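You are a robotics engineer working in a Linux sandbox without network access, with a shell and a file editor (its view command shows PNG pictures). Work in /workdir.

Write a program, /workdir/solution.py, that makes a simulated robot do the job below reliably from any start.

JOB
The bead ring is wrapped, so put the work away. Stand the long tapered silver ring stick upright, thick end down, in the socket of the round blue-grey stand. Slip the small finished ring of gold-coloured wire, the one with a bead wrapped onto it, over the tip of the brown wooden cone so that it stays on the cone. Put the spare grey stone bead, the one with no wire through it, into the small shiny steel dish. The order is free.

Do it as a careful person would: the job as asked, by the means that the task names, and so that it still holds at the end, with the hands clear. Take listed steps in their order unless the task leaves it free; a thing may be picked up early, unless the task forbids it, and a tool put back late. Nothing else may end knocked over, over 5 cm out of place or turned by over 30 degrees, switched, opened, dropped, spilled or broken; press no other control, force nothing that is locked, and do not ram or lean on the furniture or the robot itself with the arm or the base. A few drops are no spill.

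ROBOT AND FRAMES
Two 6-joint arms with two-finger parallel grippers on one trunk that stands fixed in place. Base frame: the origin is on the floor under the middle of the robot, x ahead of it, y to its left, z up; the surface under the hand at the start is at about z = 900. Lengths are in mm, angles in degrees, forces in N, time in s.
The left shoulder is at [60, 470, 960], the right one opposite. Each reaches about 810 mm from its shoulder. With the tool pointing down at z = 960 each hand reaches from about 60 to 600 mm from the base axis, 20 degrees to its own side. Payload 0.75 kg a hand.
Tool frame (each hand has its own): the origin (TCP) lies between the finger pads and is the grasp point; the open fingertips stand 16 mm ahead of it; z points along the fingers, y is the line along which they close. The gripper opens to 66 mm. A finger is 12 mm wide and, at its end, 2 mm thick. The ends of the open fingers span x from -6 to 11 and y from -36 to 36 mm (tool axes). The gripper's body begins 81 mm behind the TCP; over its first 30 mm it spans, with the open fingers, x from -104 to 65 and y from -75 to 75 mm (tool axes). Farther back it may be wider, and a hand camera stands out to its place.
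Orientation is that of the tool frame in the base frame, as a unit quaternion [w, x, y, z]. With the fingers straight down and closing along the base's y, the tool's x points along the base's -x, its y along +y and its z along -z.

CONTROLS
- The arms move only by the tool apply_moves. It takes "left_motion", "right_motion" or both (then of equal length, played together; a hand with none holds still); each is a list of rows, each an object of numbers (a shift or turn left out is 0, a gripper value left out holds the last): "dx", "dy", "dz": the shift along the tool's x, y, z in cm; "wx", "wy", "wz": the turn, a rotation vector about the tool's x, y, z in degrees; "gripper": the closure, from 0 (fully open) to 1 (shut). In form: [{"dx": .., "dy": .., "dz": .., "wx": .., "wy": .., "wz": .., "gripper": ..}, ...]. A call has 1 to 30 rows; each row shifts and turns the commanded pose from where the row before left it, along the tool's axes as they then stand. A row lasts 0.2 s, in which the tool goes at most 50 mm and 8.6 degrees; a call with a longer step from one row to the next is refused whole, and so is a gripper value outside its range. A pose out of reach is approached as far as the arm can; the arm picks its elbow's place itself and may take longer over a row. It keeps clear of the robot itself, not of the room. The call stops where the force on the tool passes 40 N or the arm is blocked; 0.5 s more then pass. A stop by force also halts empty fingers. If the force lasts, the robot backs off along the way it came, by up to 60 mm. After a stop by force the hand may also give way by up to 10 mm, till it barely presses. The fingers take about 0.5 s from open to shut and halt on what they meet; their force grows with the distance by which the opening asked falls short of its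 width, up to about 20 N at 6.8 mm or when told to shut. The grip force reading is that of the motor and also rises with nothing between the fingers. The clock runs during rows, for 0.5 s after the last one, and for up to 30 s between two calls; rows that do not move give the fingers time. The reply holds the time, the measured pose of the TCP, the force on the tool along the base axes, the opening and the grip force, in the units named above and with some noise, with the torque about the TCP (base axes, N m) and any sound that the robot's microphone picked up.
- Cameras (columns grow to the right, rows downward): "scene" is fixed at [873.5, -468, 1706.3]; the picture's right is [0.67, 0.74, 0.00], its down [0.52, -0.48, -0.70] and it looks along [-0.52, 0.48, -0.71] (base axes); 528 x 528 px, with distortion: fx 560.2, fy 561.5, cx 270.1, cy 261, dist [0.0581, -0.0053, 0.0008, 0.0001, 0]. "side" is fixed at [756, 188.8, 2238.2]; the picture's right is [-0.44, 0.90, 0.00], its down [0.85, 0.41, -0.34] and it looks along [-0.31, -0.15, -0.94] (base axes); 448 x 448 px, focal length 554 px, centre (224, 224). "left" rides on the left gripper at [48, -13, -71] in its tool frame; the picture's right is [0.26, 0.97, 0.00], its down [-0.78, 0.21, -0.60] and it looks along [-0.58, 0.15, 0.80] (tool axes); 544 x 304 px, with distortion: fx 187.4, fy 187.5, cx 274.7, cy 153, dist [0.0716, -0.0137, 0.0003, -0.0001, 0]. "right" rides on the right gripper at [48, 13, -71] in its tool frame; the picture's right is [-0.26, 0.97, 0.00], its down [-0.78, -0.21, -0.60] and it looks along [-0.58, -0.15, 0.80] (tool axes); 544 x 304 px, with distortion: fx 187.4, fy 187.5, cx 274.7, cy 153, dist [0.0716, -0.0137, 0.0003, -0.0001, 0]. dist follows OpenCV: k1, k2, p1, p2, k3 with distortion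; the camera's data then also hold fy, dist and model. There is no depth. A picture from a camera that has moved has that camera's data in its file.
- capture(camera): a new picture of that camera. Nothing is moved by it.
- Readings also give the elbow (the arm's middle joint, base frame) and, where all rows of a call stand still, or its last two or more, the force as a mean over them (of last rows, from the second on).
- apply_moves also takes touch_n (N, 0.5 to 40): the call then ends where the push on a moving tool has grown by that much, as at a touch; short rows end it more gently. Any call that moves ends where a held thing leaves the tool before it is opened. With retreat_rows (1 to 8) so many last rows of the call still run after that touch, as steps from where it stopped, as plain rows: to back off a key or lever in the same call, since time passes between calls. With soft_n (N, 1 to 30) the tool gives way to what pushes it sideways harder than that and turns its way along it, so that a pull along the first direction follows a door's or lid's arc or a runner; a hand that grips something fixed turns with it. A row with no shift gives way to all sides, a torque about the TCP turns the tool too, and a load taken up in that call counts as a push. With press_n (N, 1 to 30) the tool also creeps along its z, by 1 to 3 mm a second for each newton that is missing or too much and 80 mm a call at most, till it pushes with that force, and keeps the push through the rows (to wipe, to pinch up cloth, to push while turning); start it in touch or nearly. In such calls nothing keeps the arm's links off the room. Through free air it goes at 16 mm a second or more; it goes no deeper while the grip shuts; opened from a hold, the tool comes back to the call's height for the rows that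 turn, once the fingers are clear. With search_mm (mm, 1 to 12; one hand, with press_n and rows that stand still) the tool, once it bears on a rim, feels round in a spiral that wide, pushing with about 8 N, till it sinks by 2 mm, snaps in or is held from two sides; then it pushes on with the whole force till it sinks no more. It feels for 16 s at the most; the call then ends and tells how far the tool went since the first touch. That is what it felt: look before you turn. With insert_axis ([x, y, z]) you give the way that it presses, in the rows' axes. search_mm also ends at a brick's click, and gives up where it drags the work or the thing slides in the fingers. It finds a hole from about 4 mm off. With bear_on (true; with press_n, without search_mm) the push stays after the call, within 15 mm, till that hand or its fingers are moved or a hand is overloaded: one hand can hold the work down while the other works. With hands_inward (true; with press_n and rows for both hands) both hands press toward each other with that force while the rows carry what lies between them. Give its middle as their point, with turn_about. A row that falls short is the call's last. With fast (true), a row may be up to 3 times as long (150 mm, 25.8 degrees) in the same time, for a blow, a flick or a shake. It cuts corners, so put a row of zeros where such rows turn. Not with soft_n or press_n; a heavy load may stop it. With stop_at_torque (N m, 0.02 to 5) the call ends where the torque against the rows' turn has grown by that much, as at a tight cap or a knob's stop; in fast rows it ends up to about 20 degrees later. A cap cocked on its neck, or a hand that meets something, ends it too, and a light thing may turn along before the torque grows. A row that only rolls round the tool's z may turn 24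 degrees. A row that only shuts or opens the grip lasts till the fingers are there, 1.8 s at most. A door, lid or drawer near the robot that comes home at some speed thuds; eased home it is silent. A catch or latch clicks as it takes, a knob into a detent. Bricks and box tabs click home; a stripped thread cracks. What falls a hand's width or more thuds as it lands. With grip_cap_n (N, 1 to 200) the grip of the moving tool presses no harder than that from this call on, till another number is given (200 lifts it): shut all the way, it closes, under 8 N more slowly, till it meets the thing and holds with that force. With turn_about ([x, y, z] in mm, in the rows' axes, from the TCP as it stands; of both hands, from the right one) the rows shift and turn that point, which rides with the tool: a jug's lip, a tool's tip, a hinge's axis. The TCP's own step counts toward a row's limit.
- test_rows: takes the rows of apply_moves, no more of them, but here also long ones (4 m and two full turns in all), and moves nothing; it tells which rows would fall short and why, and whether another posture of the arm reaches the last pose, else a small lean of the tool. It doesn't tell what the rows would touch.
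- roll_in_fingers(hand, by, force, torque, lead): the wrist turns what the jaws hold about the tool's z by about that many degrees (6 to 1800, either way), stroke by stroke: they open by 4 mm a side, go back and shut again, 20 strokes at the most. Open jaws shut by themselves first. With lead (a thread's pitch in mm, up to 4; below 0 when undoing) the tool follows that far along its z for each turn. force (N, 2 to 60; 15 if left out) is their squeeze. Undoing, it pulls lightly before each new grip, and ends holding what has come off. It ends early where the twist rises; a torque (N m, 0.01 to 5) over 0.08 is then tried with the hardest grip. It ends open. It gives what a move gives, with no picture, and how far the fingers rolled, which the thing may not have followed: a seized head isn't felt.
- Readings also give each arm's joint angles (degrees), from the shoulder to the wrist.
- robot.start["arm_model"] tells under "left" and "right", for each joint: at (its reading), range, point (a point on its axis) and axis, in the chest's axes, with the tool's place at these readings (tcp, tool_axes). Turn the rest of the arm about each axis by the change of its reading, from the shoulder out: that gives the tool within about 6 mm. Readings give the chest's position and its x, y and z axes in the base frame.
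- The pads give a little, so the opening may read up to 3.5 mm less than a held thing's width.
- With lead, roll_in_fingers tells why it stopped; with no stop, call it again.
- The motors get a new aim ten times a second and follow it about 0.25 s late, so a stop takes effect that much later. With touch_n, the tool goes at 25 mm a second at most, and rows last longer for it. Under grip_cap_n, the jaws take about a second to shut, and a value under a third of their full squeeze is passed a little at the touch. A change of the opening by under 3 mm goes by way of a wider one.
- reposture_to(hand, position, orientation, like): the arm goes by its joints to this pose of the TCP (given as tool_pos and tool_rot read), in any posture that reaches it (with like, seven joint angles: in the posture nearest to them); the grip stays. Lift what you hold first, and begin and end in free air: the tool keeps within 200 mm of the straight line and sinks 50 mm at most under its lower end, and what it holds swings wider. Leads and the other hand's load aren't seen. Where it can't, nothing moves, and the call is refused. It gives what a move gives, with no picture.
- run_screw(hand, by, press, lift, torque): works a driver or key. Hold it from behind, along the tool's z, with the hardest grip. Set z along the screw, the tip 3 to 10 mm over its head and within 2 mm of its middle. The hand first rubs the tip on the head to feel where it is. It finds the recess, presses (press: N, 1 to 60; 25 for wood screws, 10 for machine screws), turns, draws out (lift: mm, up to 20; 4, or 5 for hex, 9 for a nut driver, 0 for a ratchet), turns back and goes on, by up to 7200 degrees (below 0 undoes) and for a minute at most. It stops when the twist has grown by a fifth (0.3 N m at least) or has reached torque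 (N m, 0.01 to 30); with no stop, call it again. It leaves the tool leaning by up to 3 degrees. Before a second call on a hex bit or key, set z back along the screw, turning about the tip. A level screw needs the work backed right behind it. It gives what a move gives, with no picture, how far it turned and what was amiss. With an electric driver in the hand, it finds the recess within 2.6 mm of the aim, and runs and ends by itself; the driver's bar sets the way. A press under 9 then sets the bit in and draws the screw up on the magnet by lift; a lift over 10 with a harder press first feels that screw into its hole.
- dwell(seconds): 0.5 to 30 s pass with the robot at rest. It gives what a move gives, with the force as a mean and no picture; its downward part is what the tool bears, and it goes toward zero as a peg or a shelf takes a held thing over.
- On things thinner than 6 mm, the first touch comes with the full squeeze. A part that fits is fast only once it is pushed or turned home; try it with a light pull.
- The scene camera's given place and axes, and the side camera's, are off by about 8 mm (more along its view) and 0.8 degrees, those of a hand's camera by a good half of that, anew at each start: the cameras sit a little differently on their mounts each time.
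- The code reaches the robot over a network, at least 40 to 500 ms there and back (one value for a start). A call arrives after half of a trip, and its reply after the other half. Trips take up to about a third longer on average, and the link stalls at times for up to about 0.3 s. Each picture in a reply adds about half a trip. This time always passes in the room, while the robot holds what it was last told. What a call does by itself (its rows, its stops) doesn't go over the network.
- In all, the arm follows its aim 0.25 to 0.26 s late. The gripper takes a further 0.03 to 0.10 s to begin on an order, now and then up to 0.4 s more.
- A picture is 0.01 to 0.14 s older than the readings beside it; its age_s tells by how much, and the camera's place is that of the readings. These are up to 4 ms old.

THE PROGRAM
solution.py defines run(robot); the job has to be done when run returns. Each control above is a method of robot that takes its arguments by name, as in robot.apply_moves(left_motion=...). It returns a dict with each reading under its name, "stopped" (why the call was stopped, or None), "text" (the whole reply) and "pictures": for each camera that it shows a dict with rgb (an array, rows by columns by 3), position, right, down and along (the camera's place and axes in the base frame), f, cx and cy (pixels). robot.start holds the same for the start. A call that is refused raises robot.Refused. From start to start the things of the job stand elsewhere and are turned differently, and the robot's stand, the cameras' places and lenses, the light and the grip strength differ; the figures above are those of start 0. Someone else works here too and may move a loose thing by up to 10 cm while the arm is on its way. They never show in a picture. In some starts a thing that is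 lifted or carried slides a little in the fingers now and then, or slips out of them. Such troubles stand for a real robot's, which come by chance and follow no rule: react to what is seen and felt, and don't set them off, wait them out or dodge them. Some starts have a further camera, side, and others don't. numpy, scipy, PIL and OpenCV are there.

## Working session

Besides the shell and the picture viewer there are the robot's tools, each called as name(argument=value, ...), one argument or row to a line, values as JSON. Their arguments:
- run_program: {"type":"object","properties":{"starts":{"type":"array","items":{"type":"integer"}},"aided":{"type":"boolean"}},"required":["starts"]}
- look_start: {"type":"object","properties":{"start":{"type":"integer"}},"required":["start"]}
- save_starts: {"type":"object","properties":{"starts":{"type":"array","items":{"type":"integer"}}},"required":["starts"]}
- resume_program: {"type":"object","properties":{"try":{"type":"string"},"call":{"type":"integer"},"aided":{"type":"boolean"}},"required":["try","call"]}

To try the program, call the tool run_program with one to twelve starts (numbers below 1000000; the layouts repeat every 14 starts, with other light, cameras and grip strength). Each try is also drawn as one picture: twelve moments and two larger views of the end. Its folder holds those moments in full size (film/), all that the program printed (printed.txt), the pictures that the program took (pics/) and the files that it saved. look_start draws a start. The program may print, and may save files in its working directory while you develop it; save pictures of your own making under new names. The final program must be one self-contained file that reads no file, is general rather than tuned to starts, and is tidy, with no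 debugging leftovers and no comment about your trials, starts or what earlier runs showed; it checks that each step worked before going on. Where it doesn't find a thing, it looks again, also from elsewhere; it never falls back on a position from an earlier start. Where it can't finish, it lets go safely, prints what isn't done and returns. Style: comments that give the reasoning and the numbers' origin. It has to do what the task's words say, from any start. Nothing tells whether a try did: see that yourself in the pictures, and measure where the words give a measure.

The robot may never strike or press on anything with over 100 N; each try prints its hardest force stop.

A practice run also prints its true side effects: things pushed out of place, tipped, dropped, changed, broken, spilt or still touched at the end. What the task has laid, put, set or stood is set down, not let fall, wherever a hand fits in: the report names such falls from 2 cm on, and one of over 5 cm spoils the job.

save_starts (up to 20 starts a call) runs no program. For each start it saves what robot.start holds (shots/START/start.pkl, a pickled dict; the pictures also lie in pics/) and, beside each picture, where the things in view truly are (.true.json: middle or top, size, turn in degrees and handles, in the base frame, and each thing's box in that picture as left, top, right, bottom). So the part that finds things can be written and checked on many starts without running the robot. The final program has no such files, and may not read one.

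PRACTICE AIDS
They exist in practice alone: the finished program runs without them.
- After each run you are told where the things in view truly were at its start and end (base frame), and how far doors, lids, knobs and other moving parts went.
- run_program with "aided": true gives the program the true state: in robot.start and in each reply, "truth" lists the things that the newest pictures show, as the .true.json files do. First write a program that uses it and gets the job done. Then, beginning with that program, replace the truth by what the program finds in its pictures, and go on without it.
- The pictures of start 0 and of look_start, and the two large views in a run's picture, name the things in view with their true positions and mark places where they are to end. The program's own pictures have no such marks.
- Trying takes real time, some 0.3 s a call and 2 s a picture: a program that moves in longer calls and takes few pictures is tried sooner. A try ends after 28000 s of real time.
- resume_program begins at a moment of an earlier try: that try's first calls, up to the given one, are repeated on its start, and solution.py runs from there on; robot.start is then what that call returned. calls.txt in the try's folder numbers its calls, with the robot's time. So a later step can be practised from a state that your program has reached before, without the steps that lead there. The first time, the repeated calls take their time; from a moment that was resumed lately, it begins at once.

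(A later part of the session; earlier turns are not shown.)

```bash
cd /workdir && cat src/d_find.py src/e_belief.py
```

```text
# ---------------------------------------------------------------- finding things in a picture

def traced(pic, T, X, tangent):
    """Pixels, outward normals and pixels per mm of a curve whose thing has the pose(s) T in the camera."""
    Y = carry(T, X)
    uv = pic.pixels(Y)
    way = pic.pixels(carry(T, X + 0.1 * tangent)) - uv
    return uv, unit(way[..., ::-1] * [1, -1] + 1e-12), pic.f[0] / np.maximum(Y[..., 2:], 20)


def rate(pic, cue, uv, normal, step):
    """How well the colours step pixels to either side match the cue; 0 where that can't be told."""
    seen = pic.shows(uv)
    if cue in (dark_edge, wire_line):  # common inside things too, so they need bare wood around them
        seen &= is_wood(pic.sample(uv + (step + 1.5) * normal))
    return cue(*(pic.sample(uv + k * step * normal) for k in (-1, 0, 1))) * seen


def search(pic, shape, base, start, spread):
    """The pose within about spread of start (both as for frame(), and relative to base, a pose
    in the camera) that matches the picture best, and its score, from 0 to 1."""
    best, rng = np.array(start, float), np.random.default_rng(0)
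    for share, count, step in ((1, 2500, 2.0), (0.35, 500, 1.5), (0.12, 400, 1.2), (0.04, 200, 1.0)):
        tries = best + rng.uniform(-1, 1, (count, 6)) * spread * share
        tries[0] = best
        score, weight, T = np.zeros(count), 0, base @ frame(tries)
        for X, tangent, cue, width in shape(inv(T[0])[:3, 3]):
            shown = np.flatnonzero(pic.shows(pic.pixels(carry(T[0], X))))
            weight += np.sqrt(max(len(shown), len(X) / 2))  # up to half may lie outside the picture
            if len(shown):
                some = shown[::1 + len(shown) // 50]
                uv, normal, scale = traced(pic, T, X[some], tangent[some])
                match = rate(pic, cue, uv, normal, step + width * scale)
                score += np.tanh(match).mean(-1) * np.sqrt(len(shown))
        best = tries[score.argmax()]
    return best, score.max() / weight


def finds(pic, shape, T, spread):
    """The offset from the pose T, in the base frame, at which the shape fits best, and its score."""
    return search(pic, shape, inv(pic.pose) @ T, np.zeros(6), np.array(spread))


def matches(pic, shape, T, reach):
    """The shape's points whose cue is met within reach pixels, the pixels there, and the normals."""
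    offsets, found = np.arange(-reach, reach + 0.01, 0.125), []
    for X, tangent, cue, width in shape(inv(T)[:3, 3]):
        if len(X):
            uv, normal, scale = traced(pic, T, X, tangent)
            match = rate(pic, cue, uv[:, None] + normal[:, None] * offsets[:, None], normal[:, None],
                         1 + width * scale[:, None])
            best = (match * np.exp(-(offsets / reach) ** 2 / 8)).argmax(1)  # of two alike, the nearer
            if cue is any_edge:  # a streak of light inside may be the stronger edge: take the outermost
                peaks = (match > 0.5) & (match == maximum_filter1d(match, 9))
                best = (peaks * np.arange(len(offsets)))[:, :-1].argmax(1)
            met = (match[np.arange(len(uv)), best] > 0.4) & (best > 0) & (best < len(offsets) - 1)
            found.append((X[met], (uv + normal * offsets[best, None])[met], normal[met]))
    return joined(found)


SMALL = ('bead', 'ring')
CELL = 2.0  # mm per cell of the bench's map
MAP = np.moveaxis(np.mgrid[190:830:CELL, -640:640:CELL], 0, -1)


def patch(inner, outer):
    """A mean over a disc or annulus of the map (radii in mm)."""
    n = int(outer / CELL)
    r = CELL * np.hypot(*np.mgrid[-n:n + 1, -n:n + 1])
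    k = ((r >= inner) & (r <= outer)).astype(np.float32)
    return k / k.sum()


def spots(pic, name):
    """Likely places (x, y, yaw) of a thing. The picture is laid on a level map at the thing's
    height, where the thing has its true size, and is filtered for a patch of that size."""
    z = TABLE + {'stand': 10, 'cone': 6, 'dish': 29, 'stick': 14}.get(name, 4)
    uv = pic.project(np.concatenate([MAP, np.full(MAP.shape[:2] + (1,), z)], -1))
    shown = pic.shows(uv).astype(np.float32)
    colours = pic.sample(uv)
    lightness, blue, red = tones(colours)
    grey = np.clip(blue / 0.2, 0, 1) * shown
    yaw = np.zeros_like(grey)
    if name in SMALL:  # a dark speck with nothing as dark around it, and mostly bare wood
        soft = cv2.GaussianBlur(lightness, (0, 0), 1)
        score = (1 - soft / cv2.erode(soft, (patch(15, 17) > 0).astype(np.uint8))) / 0.3
        score *= cv2.filter2D(is_wood(colours) * shown, -1, patch(15, 20)) > 0.7
    elif name == 'stick':
        score = np.zeros_like(grey)
        offset = np.moveaxis(np.mgrid[-75:76, -75:76], 0, -1) * CELL
        for angle in range(0, 180, 4):
            along, side = np.abs(np.moveaxis(offset @ pose(turn=(0, 0, angle))[:2, :2], -1, 0))
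            band, beside = (along < 145) & (side < 7), (along < 145) & (np.abs(side - 24) < 7)
            response = cv2.filter2D(grey, -1, np.float32(band / band.sum() - 1.5 * beside / beside.sum()))
            yaw[response > score] = angle
            score = np.maximum(score, response)
        score /= 0.5
    else:
        radius = 27 if name == 'cone' else 43
        like = np.clip(red / 0.1, 0, 1) * shown if name == 'cone' else grey
        score = cv2.filter2D(like, -1, patch(0, radius)) - cv2.filter2D(like, -1, patch(radius + 3, radius + 15))
        score /= 0.7
    peaks = (score > 0.35) & (score == cv2.dilate(score, np.ones((21, 21))))
    found = np.c_[MAP[peaks], yaw[peaks]][np.argsort(-score[peaks])][:6]
    if name == 'stick':  # either end may be the thick one
        found = np.array([(*(place[:2] - (145 - BALANCE) * heading(place[2] + turn)[:2]), place[2] + turn)
                          for place in found[:2] for turn in (0, 180)])
    return found


# ---------------------------------------------------------------- what is known, and how well

class Belief:
    """A Kalman filter over named blocks of six numbers: the things' poses, the cameras' mounts
    and the errors of the joints' readings. Every picture of a known thing calibrates the arm."""

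    def __init__(self):
        self.slots, self.known, self.used = {}, set(), set()
        self.x, self.P = np.zeros(0), np.zeros((0, 0))

    def __contains__(self, name):
        return name in self.known

    def __getitem__(self, name):
        self.used.add(name)
        return self.x[self.slots[name]].copy()

    def blur(self, name, sigma, keep=1.0):
        i = self.slots[name]
        self.x[i] *= keep
        self.P[i] *= keep
        self.P[:, i] *= keep
        self.P[i, i] += np.square(sigma)

    def reset(self, name, sigma, value=0):
        self.known.add(name)
        if name not in self.slots:
            self.slots[name] = len(self.x) + np.arange(6)
            self.x, self.P = np.pad(self.x, (0, 6)), np.pad(self.P, (0, 6))
        self.blur(name, sigma, keep=0)
        self.x[self.slots[name]] = value

    def slope(self, f):
        """The value of f, which reads this belief, and its derivatives by all the numbers."""
        self.used = set()
        y = f()
        H = np.zeros((len(y), len(self.x)))
        for i in np.concatenate([self.slots[name] for name in self.used]):
            self.x[i] += 0.001
            H[:, i] = (f() - y) / 0.001
            self.x[i] -= 0.001
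        return y, H

    def spread(self, seen):
        """Three standard deviations of the pose that seen() gives, in its own axes."""
        back = inv(seen())
        H = self.slope(lambda: numbers(back @ seen()))[1]
        return 3 * np.sqrt(np.abs(np.diag(H @ self.P @ H.T)))

    def fit(self, pic, shape, seen, T):
        """Makes seen(), the believed pose of a shape in the camera, agree with the picture,
        where it was found at T. Changes nothing and is False if that is beyond belief."""
        prior, P, found = self.x.copy(), self.P, len(matches(pic, shape, T, 1.5)[0])
        for reach in (3, 2.5, 2, 1.5):
            X, uv, normal = matches(pic, shape, T, reach)
            if len(X) < 8:
                break
            miss, H = self.slope(lambda: ((pic.pixels(carry(seen(), X)) - uv) * normal).sum(-1))
            miss += H @ (prior - self.x)
            # Neighbouring points err alike, so an outline counts as 12 points of 0.35 px, and
            # blur and shadow may swell all of it by some 0.6 px.
            weight = full = np.full(len(X), 12 / max(len(X), 12) / 0.35 ** 2)
            for _ in range(4):
                swell = weight / (weight.sum() + 0.6 ** -2)
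                A = H.T * weight - np.outer(H.T @ weight, swell)
                gain = inv(np.eye(len(P)) + A @ H @ P)
                pull = -gain @ A @ miss
                left = miss + H @ P @ pull
                weight = full / (1 + ((left - swell @ left) / 0.7) ** 2)  # stray edges count less
            self.x = prior + P @ pull
            T = seen()
        # The squared Mahalanobis distance of at most six freedoms passes 28 once in 10000 times.
        # If the belief has dragged the outline off what was found, it has lost many of its points.
        if len(X) < max(8, 0.75 * found) or pull @ P @ pull > 28:
            self.x = prior
            return False
        self.P = (P @ gain + gain.T @ P) / 2
        return True
```

```bash
cd /workdir && cat src/f_arm.py src/g_bench.py
```

```text
# ---------------------------------------------------------------- the arms

class Trouble(Exception):
    """A step did not work."""


JOINTS = [0, 1, 3, 4, 5, 6]  # the third of the seven readings stands for no joint
# How far each joint trails its command because of friction, measured by stepping to and fro.
FRICTION = np.array([0.1, 0.9, 0.42, 0.2, 0.4, 0.45])
# How much of a reading's error changes from posture to posture (degrees), as pictures show it.
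PLAY = np.array([0.12, 0.2, 0.2, 0.35, 0.35, 0.45])
TIP = np.array([3.0, 0, 16.5])  # the middle of the fingertips' end edges, in the tool frame


def aim(yaw, tilt=0):
    """The tool points down, then leans towards the heading yaw; its camera is on the low side."""
    return pose(turn=(0, 0, yaw)) @ pose(turn=(0, 180 - tilt, 0))


def raised(T, height):
    return pose((0, 0, height)) @ T


def eased(count):
    """Shares of a way that start and end gently, so that the soft joints don't overshoot."""
    t = np.arange(1, count + 1) / count
    t = (t + t * t * (3 - 2 * t)) / 2
    return np.r_[t[:-1], (3 + np.r_[0, t][-2]) / 4, 1]


class Arm:
    """All poses that go in or out are true ones: the readings plus their believed errors."""

    def __init__(self, bench, side):
        self.bench, self.belief, self.side = bench, bench.belief, side
        start = bench.robot.start
        model = start['arm_model'][side]
        at, point = model['at'], np.array(model['point'])
        self.limits = np.array(model['range'])[JOINTS].T
        self.sense = model['axis'][0][2]  # the left arm mirrors the right one
        self.shoulder = point[1] + np.round(start['chest position'])
        upper = point[3] - point[1]
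        self.lengths = norm([upper, point[5] - point[3], model['tcp'] - point[5]], axis=1)
        self.crook = np.degrees(np.arctan2(upper @ heading(self.sense * at[0]), upper[2])) - at[1]
        # The task puts the errors at some mm and 2 to 6 degrees, mostly in the wrist.
        self.belief.reset(side + ' mount', (2.6, 2.8, 5.3, 0.4, 0.4, 0.4))
        self.belief.reset(side + ' offsets', (0.6, 0.6, 0.6, 2.5, 2, 4.5))
        self.belief.reset(side + ' play', 0)
        self.q = np.zeros(6)
        self.read(start)
        self.command, self.sag, self.opening = self.reading, np.zeros(6), 66
        self.taken = None  # the tool's pose when it last took hold of something
        self.mount = inv(self.reading) @ Picture(start['pictures'][side]).pose

    def read(self, reply):
        q = np.array(reply[self.side + '_joint angles'])[JOINTS]
        # The part of the error that comes from play and load is renewed as the arm moves.
        keep = np.exp(-0.02 - np.abs(q - self.q).sum() / 40)
        self.belief.blur(self.side + ' play', PLAY * np.sqrt(1 - keep * keep), keep)
        self.q, self.gap = q, reply[self.side + '_finger_gap']
        w, x, y, z = reply[self.side + '_tool_rot']
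        self.reading = pose(reply[self.side + '_tool_pos'], Rotation.from_quat((x, y, z, w)).as_rotvec(True))

    def forward(self, q):
        upper, fore, hand = self.lengths
        return (pose(self.shoulder, (0, 0, self.sense * q[0])) @ pose(turn=(0, q[1] + self.crook, 0))
                @ pose((0, 0, upper), (0, q[2] - self.crook, 0)) @ pose((0, 0, fore), (0, 0, self.sense * q[3]))
                @ pose(turn=(0, q[4], 0)) @ pose((0, 0, hand), (0, 0, self.sense * q[5])))

    def error(self):
        return self.belief[self.side + ' offsets'] + self.belief[self.side + ' play']

    def joints(self, T, margin=4):
        """The readings at which the tool is at T, or None if a joint is less than margin degrees
        from its end. The elbow keeps farther from straight, where the force reading runs wild."""
        upper, fore, hand = self.lengths
        wrist = T[:3, 3] - hand * T[:3, 2] - self.shoulder
        c = (wrist @ wrist - upper ** 2 - fore ** 2) / (2 * upper * fore)
        if abs(c) > np.cos(np.radians(2.5 * margin)):
            return None
        elbow, yaw = np.degrees([np.arccos(c), np.arctan2(wrist[1], wrist[0])])
        lean = np.degrees(np.arctan2(norm(wrist[:2]), wrist[2]) - np.arctan2(fore * np.sqrt(1 - c * c), upper + fore * c))
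        W = inv(pose(turn=(0, 0, yaw)) @ pose(turn=(0, lean + elbow, 0))) @ T
        twist = np.degrees(np.arctan(W[1, 2] / (W[0, 2] + 1e-12)))  # of two wrist postures the less twisted
        W = pose(turn=(0, 0, -twist)) @ W
        pitch, roll = np.degrees([np.arctan2(W[0, 2], W[2, 2]), np.arctan2(W[1, 0], W[1, 1])])
        s = self.sense
        q = np.array([s * yaw, lean - self.crook, elbow + self.crook, s * twist, pitch, s * roll]) - self.error()
        return q if (q > self.limits[0] + margin).all() and (q < self.limits[1] - margin).all() else None

    def tool(self):
        return self.forward(self.q + self.error()) @ inv(self.forward(self.q)) @ self.reading

    def camera(self):
        return self.tool() @ self.mount @ frame(self.belief[self.side + ' mount'])

    def azimuth(self, X):
        return np.degrees(np.arctan2(X[1] - self.shoulder[1], X[0] - self.shoulder[0]))

    def distance(self, X):
        return norm(X[:2] - self.shoulder[:2])

    def send(self, rows, **options):
        for i in range(0, len(rows), 30):
            reply = self.bench.robot.apply_moves(**{self.side + '_motion': rows[i:i + 30]}, **options)
            for arm in self.bench.arms:
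                arm.read(reply)
            if reply['stopped'] or 'out of reach' in reply['text']:
                self.command = self.reading  # the next rows count from where it stopped
                raise Trouble(f"the {self.side} arm stopped: {reply['stopped'] or 'out of reach'}")

    def follow(self, path, free=True, **options):
        """Moves the joints along the path. Each command leads by the joint's friction and sag;
        at the end it goes back to the middle, where nothing creeps. The sag is learnt from
        where a move through free air ends."""
        path = np.array([self.q, *path])
        steps = np.diff(path, axis=0)
        way = np.sign(steps) * (np.abs(path[-1] - path[0]) + np.abs(steps) > 0.12)  # readings step by 0.1
        lead = self.sag + 0.85 * FRICTION * way
        rows = []
        for q in (path[0] + lead[0], *(path[1:] + lead), *[path[-1] + lead[-1]] * 2, *[path[-1] + self.sag] * 2):
            goal = self.forward(q)
            step = inv(self.command) @ goal
            count = int(max(norm(step[:3, 3]) / 49, norm(turn_of(step)) / 8.5)) + 1  # the rows' limits
            for k in range(count):
                shift, turn = (inv(self.command) @ goal)[:3, 3] / (count - k), turn_of(step) / count
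                rows.append(dict(zip(('dx', 'dy', 'dz', 'wx', 'wy', 'wz'), np.r_[shift / 10, turn].tolist())))
                self.command = self.command @ pose(shift, turn)
        rows[0]['gripper'] = 1 - self.opening / 66
        self.send(rows, **options)
        if free:
            self.sag = np.clip(self.sag - 0.6 * np.clip(self.q - path[-1], -1, 1), -2.5, 2.5)

    def line(self, T, step=20, **options):
        """Straight to T, step mm a row."""
        now = self.tool()
        shift, turn = T[:3, 3] - now[:3, 3], turn_of(inv(now) @ T)
        shares = eased(int(max(norm(shift) / step, norm(turn) / 6)) + 1)
        path = [self.joints(pose(t * shift) @ now @ pose(turn=t * turn), 1) for t in shares]
        if any(q is None for q in path):
            raise Trouble(f'the {self.side} arm cannot go straight there')
        self.follow(path, **options)

    def settle(self, T, within, point=TIP, tries=3):
        """Corrects what a move has left, till that point of the tool is within so many mm of its
        aim. Height matters less, and the shoulder's friction makes it the hardest to set."""
        for _ in range(tries):
            if norm((carry(self.tool(), [point]) - carry(T, [point])) * (1, 1, 0.2)) < within:
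                return
            self.line(T)

    def travel(self, T, speed=6):
        """To T by the joints, speed degrees a row, in the lowest arc that clears the things."""
        goal = self.joints(T, 1)
        if goal is None:
            raise Trouble(f'the {self.side} arm cannot reach there')

        def arc(lift):
            count = np.abs(goal - self.q).max() / speed, norm((T - self.tool())[:3, 3]) / (5 * speed)
            t = eased(int(max(count) + 2 * lift / speed) + 2)[:, None]
            return self.q + t * (goal - self.q) + np.minimum(1, 2 - 4 * np.abs(t - 0.5)) * [0, -lift, 0, 0, lift, 0]

        def room(path):
            return self.bench.room(self, np.array([self.forward(q + self.error()) for q in path]))

        needed = min(15, room([self.q, goal]) - 1)
        path = max((arc(lift) for lift in (0, 3, 6, 10, 15, 22)), key=lambda path: min(room(path), needed))
        if room(path) < min(0, needed - 5):
            raise Trouble(f'the {self.side} arm has no clear way')
        self.follow(path)

    def grip(self, opening, force=200):
        self.opening = min(opening, 66)
        self.send([{'gripper': 1 - self.opening / 66}, {'dx': 0.0}, {'dx': 0.0}], grip_cap_n=force)

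    def hull(self):
        """Points on the hand, in the tool frame: fingers and camera as the pictures show them,
        body and wrist as the task gives them."""
        half = max(self.gap, self.opening) / 2
        fingers = [(TIP[0] + sx * (5 + 0.34 * back), sy * (half + 2 + 0.25 * back), TIP[2] - back)
                   for back in range(0, 90, 12) for sx in (-1, 0, 1) for sy in (-1, 1)]
        camera = self.mount[:3, 3] + np.mgrid[-22:23:22, -22:23:22, -23:1:23].reshape(3, -1).T @ self.mount[:3, :3].T
        body = np.mgrid[-104:65:8j, -75:75:7j, -111:-81:2j].reshape(3, -1).T
        wrist = np.mgrid[-40:40:3j, -40:40:3j, -230:-130:4j].reshape(3, -1).T
        return np.vstack([fingers, camera, body, wrist])


# ---------------------------------------------------------------- the bench and what is on it

SHAPES = dict(stand=stand_shape, cone=cone_shape, dish=dish_shape,
              bead=bead_shape, ring=ring_shape, stick=lying_stick_shape)
RESTS = dict(bead=(3, 0), ring=(5.5, -10), stick=(11.3, 1.8))  # height and pitch of a lying thing
POSTS = dict(stand=((45, 12), (22, 60)), cone=((27, 8), (12, 78)), dish=((42, 29),))  # radius, height
SPINE = np.outer(np.linspace(0, 290, 16) - BALANCE, [1, 0, 0])  # points along the stick, thick end first
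# How far a thing may sit off in the fingers (standard deviations, as for frame()).
SLACK = dict(bead=(2, 1, 1.5, 3, 8, 8), ring=(2, 1, 1.5, 3, 8, 8), stick=(4, 1, 2, 0, 3, 0.7))
PARK = (240, 0, 190)  # from its own shoulder: there a hand is out of the other's way and of the cameras' view


def matched(pic, name, x, y, yaw=0):
    """The pose and score of a thing that rests on the bench near a likely spot."""
    height, pitch = RESTS.get(name, (0, 0))
    # Part of the stick may be hidden, so its line is found first, and then the groove along it.
    spreads = dict(bead=[(3, 3, 0, 0, 0, 90)], ring=[(4, 4, 0, 0, 0, 180)],
                   stick=[(10, 18, 0, 0, 0, 4), (110, 1.5, 0, 0, 0, 0.5), (5, 4, 0, 0, 0, 2)])
    for spread in spreads.get(name, [(14, 14, 15, 3, 3, 0)]):
        level = pose((x, y, TABLE), (0, 0, yaw))
        v, score = search(pic, SHAPES[name], inv(pic.pose) @ level, (0, 0, height, 0, pitch, 0), spread)
        x, y, _, _, _, yaw = v = numbers(level @ frame(v))
    return v, score


def candidates(pic, name, within=np.inf):
    """Poses, best first, of what looks like the thing no farther than within mm from the camera."""
    found = [matched(pic, name, *spot) for spot in spots(pic, name)
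             if norm(pic.pose[:3, 3] - (*spot[:2], TABLE)) < within]
    found = sorted((f for f in found if f[1] > 0.55), key=lambda f: -f[1])
    # The dish's rim and the stand's foot make grey circles of the same size. Only the stand has
    # a dark socket, and a neck that sticks out of the circle.
    if name == 'stand':
        found = [f for f in found if finds(pic, socket_shape, frame(f[0]), (3, 3, 3, 0, 0, 0))[1] > 0.7]
    if name == 'dish':
        feet = [pic.on_plane(pic.project(v[:3] + (0, 0, 29))[0], TABLE + 10) for v, _ in found]
        found = [f for f, X in zip(found, feet) if matched(pic, 'stand', *X[:2])[1] < min(0.55, f[1] - 0.2)]
    return [v for v, _ in found]


def focus(name, T):
    """The x and y at which to look at a thing with the pose T; of the stick, the handle tells the most."""
    return carry(T, [(-70 * (name == 'stick'), 0, 0)])[0, :2]


class Bench:
    def __init__(self, robot):
        self.robot, self.belief = robot, Belief()
        self.holder = {}        # thing: the arm that holds it; its pose then counts from the tool
        self.calibrated = set()  # the arms whose camera has seen their own fingertips
        self.swept = set()      # the things for which the whole bench has been searched in vain
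        self.arms = [Arm(self, side) for side in ('left', 'right')]

    def place(self, name):
        T = frame(self.belief[name])
        return self.holder[name].tool() @ T if name in self.holder else T

    def where(self, name):
        return self.place(name)[:3, 3]

    def other(self, arm):
        return self.arms[arm is self.arms[0]]

    def nearest(self, *places):
        return min(self.arms, key=lambda arm: max(map(arm.distance, places)))

    # -- seeing

    def loosen(self, name):
        """Forgets how sure a thing's pose was: it has been moved, or has slid in the fingers."""
        sigma = SLACK[name] if name in self.holder else (30, 30, 0.3, 0, 0, 20 * (name in RESTS))
        self.belief.reset(name, sigma, self.belief[name])

    def lay(self, name, v):
        """Notes that the thing rests on the bench near the pose v."""
        height, pitch = RESTS.get(name, (0, 0))
        self.belief.reset(name, 0, (*v[:2], TABLE + height, 0, pitch, v[5]))
        self.loosen(name)

    def hold(self, name, arm):
        v = numbers(inv(arm.tool()) @ self.place(name))
        self.holder[name], arm.taken = arm, arm.tool()
        # The jaws centre it, and turn the stick into line with them.
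        self.belief.reset(name, 0, (v[0], 0, *v[2:5], 180 * round(v[5] / 180) if name == 'stick' else v[5]))
        self.loosen(name)

    def release(self, name):
        self.belief.reset(name, 0, numbers(self.place(name)))
        del self.holder[name]

    def track(self, pic, arm, shape, place, name=None, needed=True):
        """Looks for a shape where it is expected, and corrects the belief by it. The outline of
        a half hidden thing may catch on a finger's edge, so it is used only if needed."""
        def seen():
            return inv(arm.camera()) @ place()
        slide = 2 * np.array(SLACK[name]) if name in self.holder else 1
        v, score = search(pic, shape, seen(), np.zeros(6), np.minimum(self.belief.spread(seen), 25) + slide)
        T = seen() @ frame(v)
        if score < (0.45 if needed else 0.65):
            return score >= 0.45
        if self.belief.fit(pic, shape, seen, T):
            return True
        if name is None:
            return False
        self.loosen(name)
        return self.belief.fit(pic, shape, seen, T)

    def spot(self, pic, arm, name, near=None):
        """Looks for a thing anywhere in a hand's picture where it would be large enough to tell,
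        or only as far from near as somebody may have moved it."""
        pic.pose = arm.camera()
        for v in candidates(pic, name, 320 if name in SMALL else 420):
            if v[0] < EDGE - 15 or near is not None and norm(v[:2] - near[:2]) > 120:
                continue
            if name != 'bead' or matched(pic, 'ring', *v[:2])[1] < 0.62:
                self.lay(name, v)
                self.belief.fit(pic, SHAPES[name], lambda: inv(arm.camera()) @ self.place(name), inv(pic.pose) @ frame(v))
                return True
        return False

    def look(self, arm, *names):
        """Takes a picture with that hand's camera, corrects the belief by it, and returns it
        if it shows all the things named."""
        pic = Picture(self.robot.capture(camera=arm.side)['pictures'][arm.side])
        arm.reading = pic.pose @ inv(arm.mount)  # the arm may have crept since its last reply
        if arm not in self.calibrated and self.track(pic, arm, lambda eye: fingers_shape(arm.gap), arm.tool):
            self.calibrated.add(arm)
        missing = set(names)
        for name in dict.fromkeys((*POSTS, *{'ring'} & set(self.holder), *names)):
            known, held, near = name in self.belief, name in self.holder, None
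            if known and name not in names:  # it may well be hidden
                near = self.where(name)
                middle = carry(inv(arm.camera()), [near])
                if norm(middle) > 420 or not pic.shows(pic.pixels(middle))[0]:
                    continue
            shape = raised_stick_shape if held and name == 'stick' else SHAPES[name]
            if (known and self.track(pic, arm, shape, lambda: self.place(name), name, held or name in names)
                    or not held and self.spot(pic, arm, name, near)):
                missing.discard(name)
        pic.pose = arm.camera()
        return None if missing else pic

    def hints(self, name, near):
        """Places at which to look for a thing, the likelier ones first."""
        def ordered(places):
            return places if near is None else sorted(places, key=lambda X: norm(X - near[:2]))

        def likely(pictures):
            pics = [Picture(pictures(camera)) for camera in ('scene', 'side') if camera in start]
            if name in SMALL:  # from afar the ring and the bead are just specks
                return ordered([spot[:2] for pic in pics for spot in spots(pic, name)])
            return ordered([focus(name, frame(v)) for pic in pics for v in candidates(pic, name)])

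        start = self.robot.start['pictures']
        if name in self.belief:
            near = focus(name, self.place(name))
            yield near
        else:
            yield from likely(start.get)
        for arm in self.arms:
            if arm not in self.holder.values():
                self.park(arm)
        yield from likely(lambda camera: self.robot.capture(camera=camera)['pictures'][camera])
        if name not in self.swept:  # between the fingers, a hand's camera sees a strip 120 mm wide
            yield from ordered([np.array((x, y)) for y in range(-500, 501, 100) for x in range(250, 551, 100)])
            self.swept.add(name)

    def view(self, name, X, arm):
        """Takes a close picture of the place X, and returns it if it shows the thing."""
        def over(tilt, turn):  # 130 mm up, the hand clears all that stands on the bench
            return (pose((*X, TABLE)) @ aim(arm.azimuth(X) + turn, tilt)
                    @ pose((15, 0, -130 / np.cos(np.radians(tilt)) - tilt / 3)))

        choice = self.choose(arm, over, leans(50, (0, 30, -30)))
        if choice is None:
            return None
        self.park(self.other(arm))
        if arm not in self.holder.values():
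            arm.opening = 66
        arm.travel(over(*choice))
        return self.look(arm, name)

    def inspect(self, name, arm=None, near=None):
        """Searches for a thing, with the given arm or else the nearer one, and returns a close
        picture of it. What shows off to the side has to stand a second look from straight above."""
        tried = []
        for X in self.hints(name, near):
            while all(norm(X - Y) > 35 for Y in tried):
                tried.append(X)
                pic = self.view(name, X, arm or self.nearest(X))
                if pic:
                    X = focus(name, self.place(name))
                    if norm(X - tried[-1]) < 45:
                        return pic
            self.belief.known.discard(name)
        raise Trouble(f'the {name} is nowhere to be seen')

    # -- keeping clear

    def room(self, arm, T, skip=None):
        """The least distance between the hand, with what it holds, at the poses T and the things;
        without skip, the thing that is being worked on, the bench counts too."""
        X = arm.hull()
        if self.holder.get('stick') is arm:
            X = np.vstack([X, *(carry(frame(self.belief['stick']), SPINE + side) for side in
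                                ((0, 12, 0), (0, -12, 0), (0, 0, 12), (0, 0, -12)))])
        X = carry(T, X).reshape(-1, 3)
        posts = [(self.where(name), radius, TABLE + height) for name in POSTS
                 if name in self.belief and name != skip for radius, height in POSTS[name]]
        if 'stick' in self.belief and skip != 'stick' and self.holder.get('stick') is not arm:
            posts += [(P, 14, P[2] + 13) for P in carry(self.place('stick'), SPINE)]
        return min([X[:, 2].min() - TABLE if skip is None else np.inf] +
                   [np.maximum(norm(X[:, :2] - P[:2], axis=1) - radius, X[:, 2] - top).min() for P, radius, top in posts])

    def choose(self, arm, target, choices, heights=(0,), skip=None):
        """Of the choices (cost, arguments), the arguments of the cheapest target (a pose or several)
        that the arm reaches at all these heights; each mm short of 15 mm of room costs 2.
        None if none will do."""
        best, lowest = None, np.inf
        for cost, arguments in sorted(choices):
            if cost >= lowest:
                break
            T = np.reshape([raised(target(*arguments), height) for height in heights], (-1, 4, 4))
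            if all(arm.joints(one, 11) is not None for one in T[::-1]):
                room = self.room(arm, T, skip)
                cost += 2 * max(15 - room, 0)
                if room > 0 and cost < lowest:
                    best, lowest = arguments, cost
        return best

    def parked(self, arm):
        return norm(arm.tool()[:3, 3] - arm.shoulder - PARK) < 40

    def park(self, arm):
        if not self.parked(arm):
            arm.travel(pose(arm.shoulder + PARK) @ aim(0), speed=8)

    def approach(self, arm, name, target, choices, height):
        """Brings the tool to that height over the best target, which depends on where the named
        thing is, till a look from there agrees. Returns that target, still as a function."""
        self.park(self.other(arm))
        for _ in range(6):
            choice = self.choose(arm, target, choices, (0, height), name)
            if choice is None:
                raise Trouble(f'the {arm.side} arm cannot get at the {name}')
            before = target(*choice)
            arm.travel(raised(before, height))
            if not self.look(arm, name):
                self.inspect(name, arm)
                continue
            change = inv(before) @ target(*choice)
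            if norm(change[:3, 3]) < 8 and norm(turn_of(change)) < 12:
                return lambda: target(*choice)
        raise Trouble(f'the {name} does not stay in one place')


def leans(most, turns, back=False):
    """Choices (cost, (tilt, turn)): upright and unturned is best."""
    return [(abs(tilt) / 5 + abs(turn) / 30, (tilt, turn))
            for tilt in range(-most if back else 0, most + 1, 5) for turn in turns]
```

```bash
cd /workdir && cat src/h_jobs.py
```

```text
# ---------------------------------------------------------------- taking and letting go

# Openings at which a thing is held: its widths, less the 3.5 mm that the pads may give.
WIDTHS = dict(bead=(1.2, 16), ring=(15, 24), stick=(14, 27))


def holds(arm, name):
    return WIDTHS[name][0] < arm.gap < WIDTHS[name][1]


def check_hold(arm, name):
    if not holds(arm, name):
        raise Trouble(f'the {name} is not in the fingers')


def fetch(bench, name, goal):
    """Finds a lying thing and returns the arm that reaches both it and its goal best."""
    if goal not in bench.belief:
        bench.inspect(goal)
    bench.inspect(name, near=bench.where(goal))
    return bench.nearest(bench.where(name), bench.where(goal))


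def grasp(bench, arm, name, target, choices, opening, force=200):
    """Closes the fingers on a lying thing, once a look shows it between them."""
    arm.opening = opening
    goal = bench.approach(arm, name, target, choices, 35)
    for _ in range(4):
        arm.line(raised(goal(), 14))
        arm.settle(raised(goal(), 14), 1.5)
        # The small things are held by the very tips, so the bench itself sets their height.
        arm.line(raised(goal(), 0 if name == 'stick' else -4), step=5, free=False)
        arm.follow([arm.q], free=False)
        seen = bench.look(arm, name)
        off = (inv(arm.tool()) @ goal())[:3, 3]
        if not seen or norm(off) > 15:
            raise Trouble(f'the {name} has moved')
        if (np.abs(off) < ((5, 3.5, 6) if name == 'stick' else (2, 3.5, 3.5))).all():
            break
        arm.line(raised(arm.tool(), 14))
    else:
        raise Trouble(f'the fingers do not come to the {name}')
    arm.grip(0, force)
    bench.hold(name, arm)
    check_hold(arm, name)


def lift(arm, name, height):
    arm.line(raised(arm.tool(), height), step=10)
    check_hold(arm, name)


def let_go(bench, arm, name, extra, rise):
    """Opens the fingers by so much more than the thing needs, and lifts them off it."""
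    check_hold(arm, name)
    bench.release(name)
    arm.grip(arm.gap + extra)
    arm.line(raised(arm.tool(), rise))


def confirm(bench, arm, name, goal, within):
    """Looks once more, since a thing may be moved, or slide in the fingers, at any time."""
    if not bench.look(arm, name) or norm((goal() - arm.tool())[:2, 3]) > within:
        raise Trouble(f'the hand is not over the {name}')


def pinch(x, y, yaw, tilt):
    """The fingertips stand on the bench; leaning, their 10 mm wide ends need to be higher.
    Near the bench's edge the outer side is tipped up, so that no finger hooks on to the edge."""
    return (pose((x, y, TABLE + 5 * abs(np.sin(np.radians(tilt)))), (0, 2.5 * (x < EDGE + 35), 0))
            @ aim(yaw, tilt) @ pose(-TIP))


# ---------------------------------------------------------------- the bead

def take_bead(bench):
    def across(tilt, turn):
        x, y, _, _, _, yaw = bench.belief['bead']
        return pinch(x, y, yaw + turn, tilt)

    arm = fetch(bench, 'bead', 'dish')
    choices = [(cost, (tilt, turn + half)) for cost, (tilt, turn) in leans(30, (0, 25, -25), True) for half in (0, 180)]
    grasp(bench, arm, 'bead', across, choices, 32, force=6)  # squeezed hard, the round bead flips over
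    lift(arm, 'bead', 25)
    return True


def put_bead(bench, arm):
    def inside(tilt, turn):
        """The fingertips are 4 mm over the dish's floor, which is 4 mm thick."""
        X = bench.where('dish')
        return raised(pose(X), 8) @ aim(arm.azimuth(X) + turn, tilt) @ pose(-TIP)

    goal = bench.approach(arm, 'dish', inside, leans(30, range(-90, 91, 30)), 45)
    arm.line(goal(), step=8, free=False)
    confirm(bench, arm, 'dish', goal, 12)
    let_go(bench, arm, 'bead', 14, 45)


def bead_in_dish(bench):
    pic = bench.inspect('dish')
    floor = raised(pose(bench.where('dish')), 7)
    # The bead scores over 0.7; the edge of the bare floor, which fits half its outline, about 0.5.
    return finds(pic, lambda eye: bead_shape(eye, shade_edge), floor, (22, 22, 0, 0, 0, 90))[1] > 0.62


# ---------------------------------------------------------------- the ring

def take_ring(bench):
    def across(tilt, turn):
        """The fingers take the loop from both sides, which leaves its hole free. They shut
        alongside the wire's tail, which sticks out sideways from the stone, and 1 mm shy of it."""
        x, y, _ = carry(bench.place('ring'), [(-LOOP - 1, 0, 0)])[0]
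        return pinch(x, y, bench.belief['ring'][5] + 180 + turn, tilt)

    arm = fetch(bench, 'ring', 'cone')
    grasp(bench, arm, 'ring', across, leans(15, (0, 180), True), 36, force=10)
    lift(arm, 'ring', 25)
    bench.look(arm, 'ring')
    return True


def put_ring(bench, arm):
    def around(tilt, turn):
        """The loop is 26 mm below the cone's tip, and 10 mm over where the cone fills it."""
        X, loop = bench.where('cone'), carry(frame(bench.belief['ring']), [(-LOOP, 0, 0)])[0]
        return raised(pose(X), 52) @ aim(arm.azimuth(X) + turn, tilt) @ pose(-loop)

    goal = bench.approach(arm, 'cone', around, leans(50, range(-90, 91, 30)), 50)
    arm.line(raised(goal(), 34))
    arm.settle(raised(goal(), 34), 1.2)
    confirm(bench, arm, 'cone', goal, 10)
    arm.settle(raised(goal(), 34), 1.2)
    arm.line(goal(), step=5, free=False)
    confirm(bench, arm, 'cone', goal, 7)
    let_go(bench, arm, 'ring', 16, 45)


def ring_on_cone(bench):
    def hanging(eye):
        X, tangent = stone((3, 7.5, 5.5), eye - (LOOP - 1, 0, 0))
        return [(X + (LOOP - 1, 0, 0), tangent, grey_edge, 0)]

    pic = bench.inspect('cone')
    return finds(pic, hanging, raised(pose(bench.where('cone')), 38), (1.5, 1.5, 6, 0, 0, 180))[1] > 0.35


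# ---------------------------------------------------------------- the stick

# The socket is only 2 mm wider than the stick, which is no more than the arm's own error. Leaning
# by 16 degrees, the stick dips the low edge of its end into the mouth with 5 mm to spare.
LEAN = 16


def across_stick(T, along=0, tilt=0, turn=0):
    """A grip on the stick at the pose T, with its axis 6.5 mm up between the fingers.
    Unturned, the thick end is on the camera's side, which goes down as the hand leans."""
    return pose(carry(T, [(along, 0, 0)])[0]) @ aim(numbers(T)[5] + turn, tilt) @ pose((0, 0, 6.5) - TIP)


def draw_near(bench, arm):
    """Draws the stick over the bench to where the hand reaches its balance point from above."""
    choices = [(cost + turn / 30 + (along + 75) / 30, (along, tilt, turn))
               for cost, (tilt, _) in leans(40, (0,), True) for turn in (0, 180) for along in (-75, 0, 70)]
    grasp(bench, arm, 'stick', lambda *grip: across_stick(bench.place('stick'), *grip), choices, 52)
    lying, start = bench.place('stick'), raised(arm.tool(), 8)

    def move(length, angle, turn):
        shift = length * heading(numbers(lying)[5] + angle)
        return pose(start[:3, 3] + shift, (0, 0, turn)) @ pose(-start[:3, 3])

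    def way(length, angle, turn):
        """The hand's poses on the way, and then its grip, with 20 mm of reach to spare."""
        grip = raised(across_stick(move(length, angle, turn) @ lying), 60)
        return [*(move(t * length, angle, t * turn) @ start for t in np.linspace(0.2, 1, 5)),
                pose(20 * heading(arm.azimuth(grip[:3, 3]))) @ grip]

    # Lengthwise is best, as the stick then sweeps the least of the bench.
    choices = [(length * (1 + 2 * abs(heading(angle)[1])) / 10 + abs(turn) / 2, (length, angle, turn))
               for length in range(0, 320, 15) for angle in range(0, 360, 15) for turn in range(-90, 91, 30)
               if on_bench(carry(move(length, angle, turn) @ lying, SPINE) - (55, 0, 0)).all()]
    choice = bench.choose(arm, way, choices, skip='stick')
    if choice is None:
        raise Trouble('there is no room to draw the stick near')
    arm.line(start, step=5)
    arm.line(move(*choice) @ start, step=15)
    arm.line(move(*choice) @ raised(start, -8), step=4, free=False)
    let_go(bench, arm, 'stick', 28, 35)
    bench.lay('stick', bench.belief['stick'])


def take_stick(bench):
    def balanced():
        """Held there, the heavy stick doesn't swing round in the fingers."""
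        return across_stick(bench.place('stick'))

    bench.inspect('stand')
    arm = fetch(bench, 'stick', 'stand')
    if bench.choose(arm, balanced, [(0, ())], (0, 60), 'stick') is None:
        draw_near(bench, arm)
        bench.look(arm, 'stick')
    grasp(bench, arm, 'stick', balanced, [(0, ())], 50)
    lift(arm, 'stick', 50)
    return True


def watch(bench, eyes, yaw):
    """Brings a hand's camera to look at the socket from the side, along about that heading."""
    def view(tilt, turn, back):
        return raised(pose(bench.where('stand') - back * heading(yaw + turn)), 150) @ aim(yaw + turn, tilt)

    choice = bench.choose(eyes, view, [(abs(tilt - 40) / 5 + abs(turn) / 5 + (back - 105) / 10, (tilt, turn, back))
                                       for tilt in range(25, 56, 5) for turn in range(-40, 41, 10) for back in (105, 135)])
    if choice is None:
        raise Trouble('there is no place from which to watch the stand')
    eyes.opening = 66
    eyes.travel(view(*choice))


def put_stick(bench, arm):
    """The holding hand's camera can't see the socket, so the other hand watches."""
    eyes, outward = bench.other(arm), np.sign(arm.shoulder[1])

    def over(turn, lean, aside, height):
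        """The hand is level and the stick leans away from the watcher. Its thick end is that
        high over the mouth, and that far aside of it the way it leans."""
        X, held, up = bench.where('stand'), frame(bench.belief['stick']), (0, 0, 1)
        level, side = aim(arm.azimuth(X) + turn, 90), outward * heading(arm.azimuth(X) + turn + 90)
        askew = np.cross((level @ held)[:3, 0], up) + 1e-9
        plumb = pose(turn=np.degrees(np.arcsin(norm(askew))) * unit(askew)) @ level
        return pose(X + aside * side + (0, 0, RIM + height), lean * np.cross(up, side)) @ plumb @ pose(-end(held))

    def end(T):
        return carry(T, SPINE)[0]

    def offset():
        """From the middle of the mouth to the thick end, after a new look at both."""
        before = bench.where('stand')
        check_hold(arm, 'stick')
        if not bench.look(eyes, 'stand', 'stick'):
            eyes.line(eyes.tool() @ pose((0, 0, -50)))
            raise Trouble('the stand or the stick is out of sight')
        if norm(bench.where('stand') - before) > 20:
            raise Trouble('the stand has moved')
        print('   OFFSET', end(bench.place('stick')) - bench.where('stand') - (0, 0, RIM), 'axis', bench.place('stick')[:3, 0] * 57.3, 'held', bench.belief['stick'], 'stand', bench.where('stand'))
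        return end(bench.place('stick')) - bench.where('stand') - (0, 0, RIM)

    def push(lean, aside, height):
        arm.line(over(turn, lean, aside, height), step=3, free=False)
        bench.belief.blur('stand', (2, 2, 0, 0, 0, 0))  # it is loose, and gives way to the stick

    choice = bench.choose(arm, lambda turn: [over(turn, LEAN, 0, 35), over(turn, 0, 0, FLOOR - RIM)],
                          [(abs(turn) / 10, (turn,)) for turn in range(-40, 41, 10)], skip='stand')
    if choice is None:
        raise Trouble('the stand is out of reach')
    turn = choice[0]
    yaw = arm.azimuth(bench.where('stand')) + turn
    bench.park(eyes)
    arm.travel(over(turn, LEAN, -3.5, 35), speed=4)
    for apart in (155, 110):  # two lines of sight fix the depth too
        watch(bench, eyes, yaw + outward * apart)
        offset()
    for height in (12, 4, 4, 4, 4):
        arm.line(over(turn, LEAN, -3.5, height), step=8)
        arm.settle(over(turn, LEAN, -3.5, height), 0.8, end(frame(bench.belief['stick'])))
        miss = offset() + 3.5 * outward * heading(yaw + 90)
        if height == 4 and abs(miss @ heading(yaw)) < 1.2 and abs(miss @ heading(yaw + 90)) < 2.5:
            break
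    # The low edge goes in and against the far wall, which centres it; then the high edge follows.
    for aside, height in ((-3.5, -3), (2, -7), (1, -12)):
        push(LEAN, aside, height)
    x, y, z = offset()
    if z > -3 or np.hypot(x, y) > 6:
        raise Trouble('the stick has not gone into the socket')
    push(0, 0, -22)
    offset()
    for beyond in (4, 10, 16):
        push(0, 0, FLOOR - RIM - beyond)
        if offset()[2] < FLOOR - RIM + 5:
            break
    else:
        raise Trouble('the stick does not reach the floor of the socket')
    arm.follow([arm.q], free=False)
    bench.release('stick')
    arm.grip(66)
    arm.line(arm.tool() @ pose((0, 0, -70)), step=12)


def stick_stands(bench):
    """Looks from the side, first with the hand that watched: it points the more downward."""
    for eyes in sorted(bench.arms, key=lambda arm: arm.tool()[2, 2]):
        bench.park(bench.other(eyes))
        watch(bench, eyes, eyes.azimuth(bench.where('stand')))
        pic = bench.look(eyes, 'stand')
        upright = frame((*bench.where('stand')[:2], TABLE + FLOOR + BALANCE, 0, -90, 0))
        # The stick scores over 0.7 there, an empty stand under 0.4.
        if pic and finds(pic, raised_stick_shape, upright, (10, 1.5, 1.5, 0, 1, 1))[1] > 0.5:
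            return True
    return False


# ---------------------------------------------------------------- the whole job

def recover(bench):
    """Gets the hands away from what they were at. A thing no longer felt has fallen."""
    for name, arm in list(bench.holder.items()):
        arm.follow([arm.q], free=False)  # gives the fingers time to shut
        if not holds(arm, name):
            bench.release(name)
    for arm in bench.arms:
        T = arm.tool()
        if arm in bench.holder.values():
            arm.line(raised(T, np.clip(TABLE + 180 - T[2, 3], 0, 60)), step=10)
        elif not bench.parked(arm):
            arm.line(T @ pose((0, 0, -50)))


def put_back(bench, name):
    """Lays a held thing down where it was taken from."""
    arm = bench.holder[name]
    bench.park(bench.other(arm))
    arm.travel(raised(arm.taken, 40), speed=4)
    arm.line(arm.taken, step=5, free=False)
    let_go(bench, arm, name, 20, 40)


def attempt(bench, step, *arguments):
    """The step's result, or None if it went wrong."""
    try:
        return step(bench, *arguments)
    except (Trouble, bench.robot.Refused) as why:
        print('Trouble:', why)
        if step is not recover:
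            attempt(bench, recover)


def survey(bench):
    """Finds all that stands in the way. Both hands look at the stand, which ties their readings
    together for the work that they share there."""
    left, right = bench.arms
    for name, arm in (('cone', None), ('stand', left), ('stand', right), ('stick', None), ('dish', None)):
        attempt(bench, Bench.inspect, name, arm)


def work(bench, name, take, put, done):
    """Puts one thing away; True once a look has shown it in its place."""
    for again in range(5):
        if again and name not in bench.holder:  # something isn't where it was thought to be
            if name in bench.belief:
                bench.lay(name, bench.belief[name])
            survey(bench)
        if name in bench.holder or attempt(bench, take):
            for _ in range(3):
                if name in bench.holder:
                    attempt(bench, put, bench.holder[name])
        if name in bench.holder:
            attempt(bench, put_back, name)
        elif attempt(bench, done):
            return True
    return False


def run(robot):
    bench = Bench(robot)
    survey(bench)
    # The stick comes last, since standing it is 30 cm tall and in the way of the arms.
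    for job, *steps in (('the bead is not in the dish', 'bead', take_bead, put_bead, bead_in_dish),
                        ('the ring is not on the cone', 'ring', take_ring, put_ring, ring_on_cone),
                        ('the stick does not stand in its socket', 'stick', take_stick, put_stick, stick_stands)):
        if not work(bench, *steps):
            print('Not done:', job)
    for arm in bench.arms:
        attempt(bench, Bench.park, arm)
```

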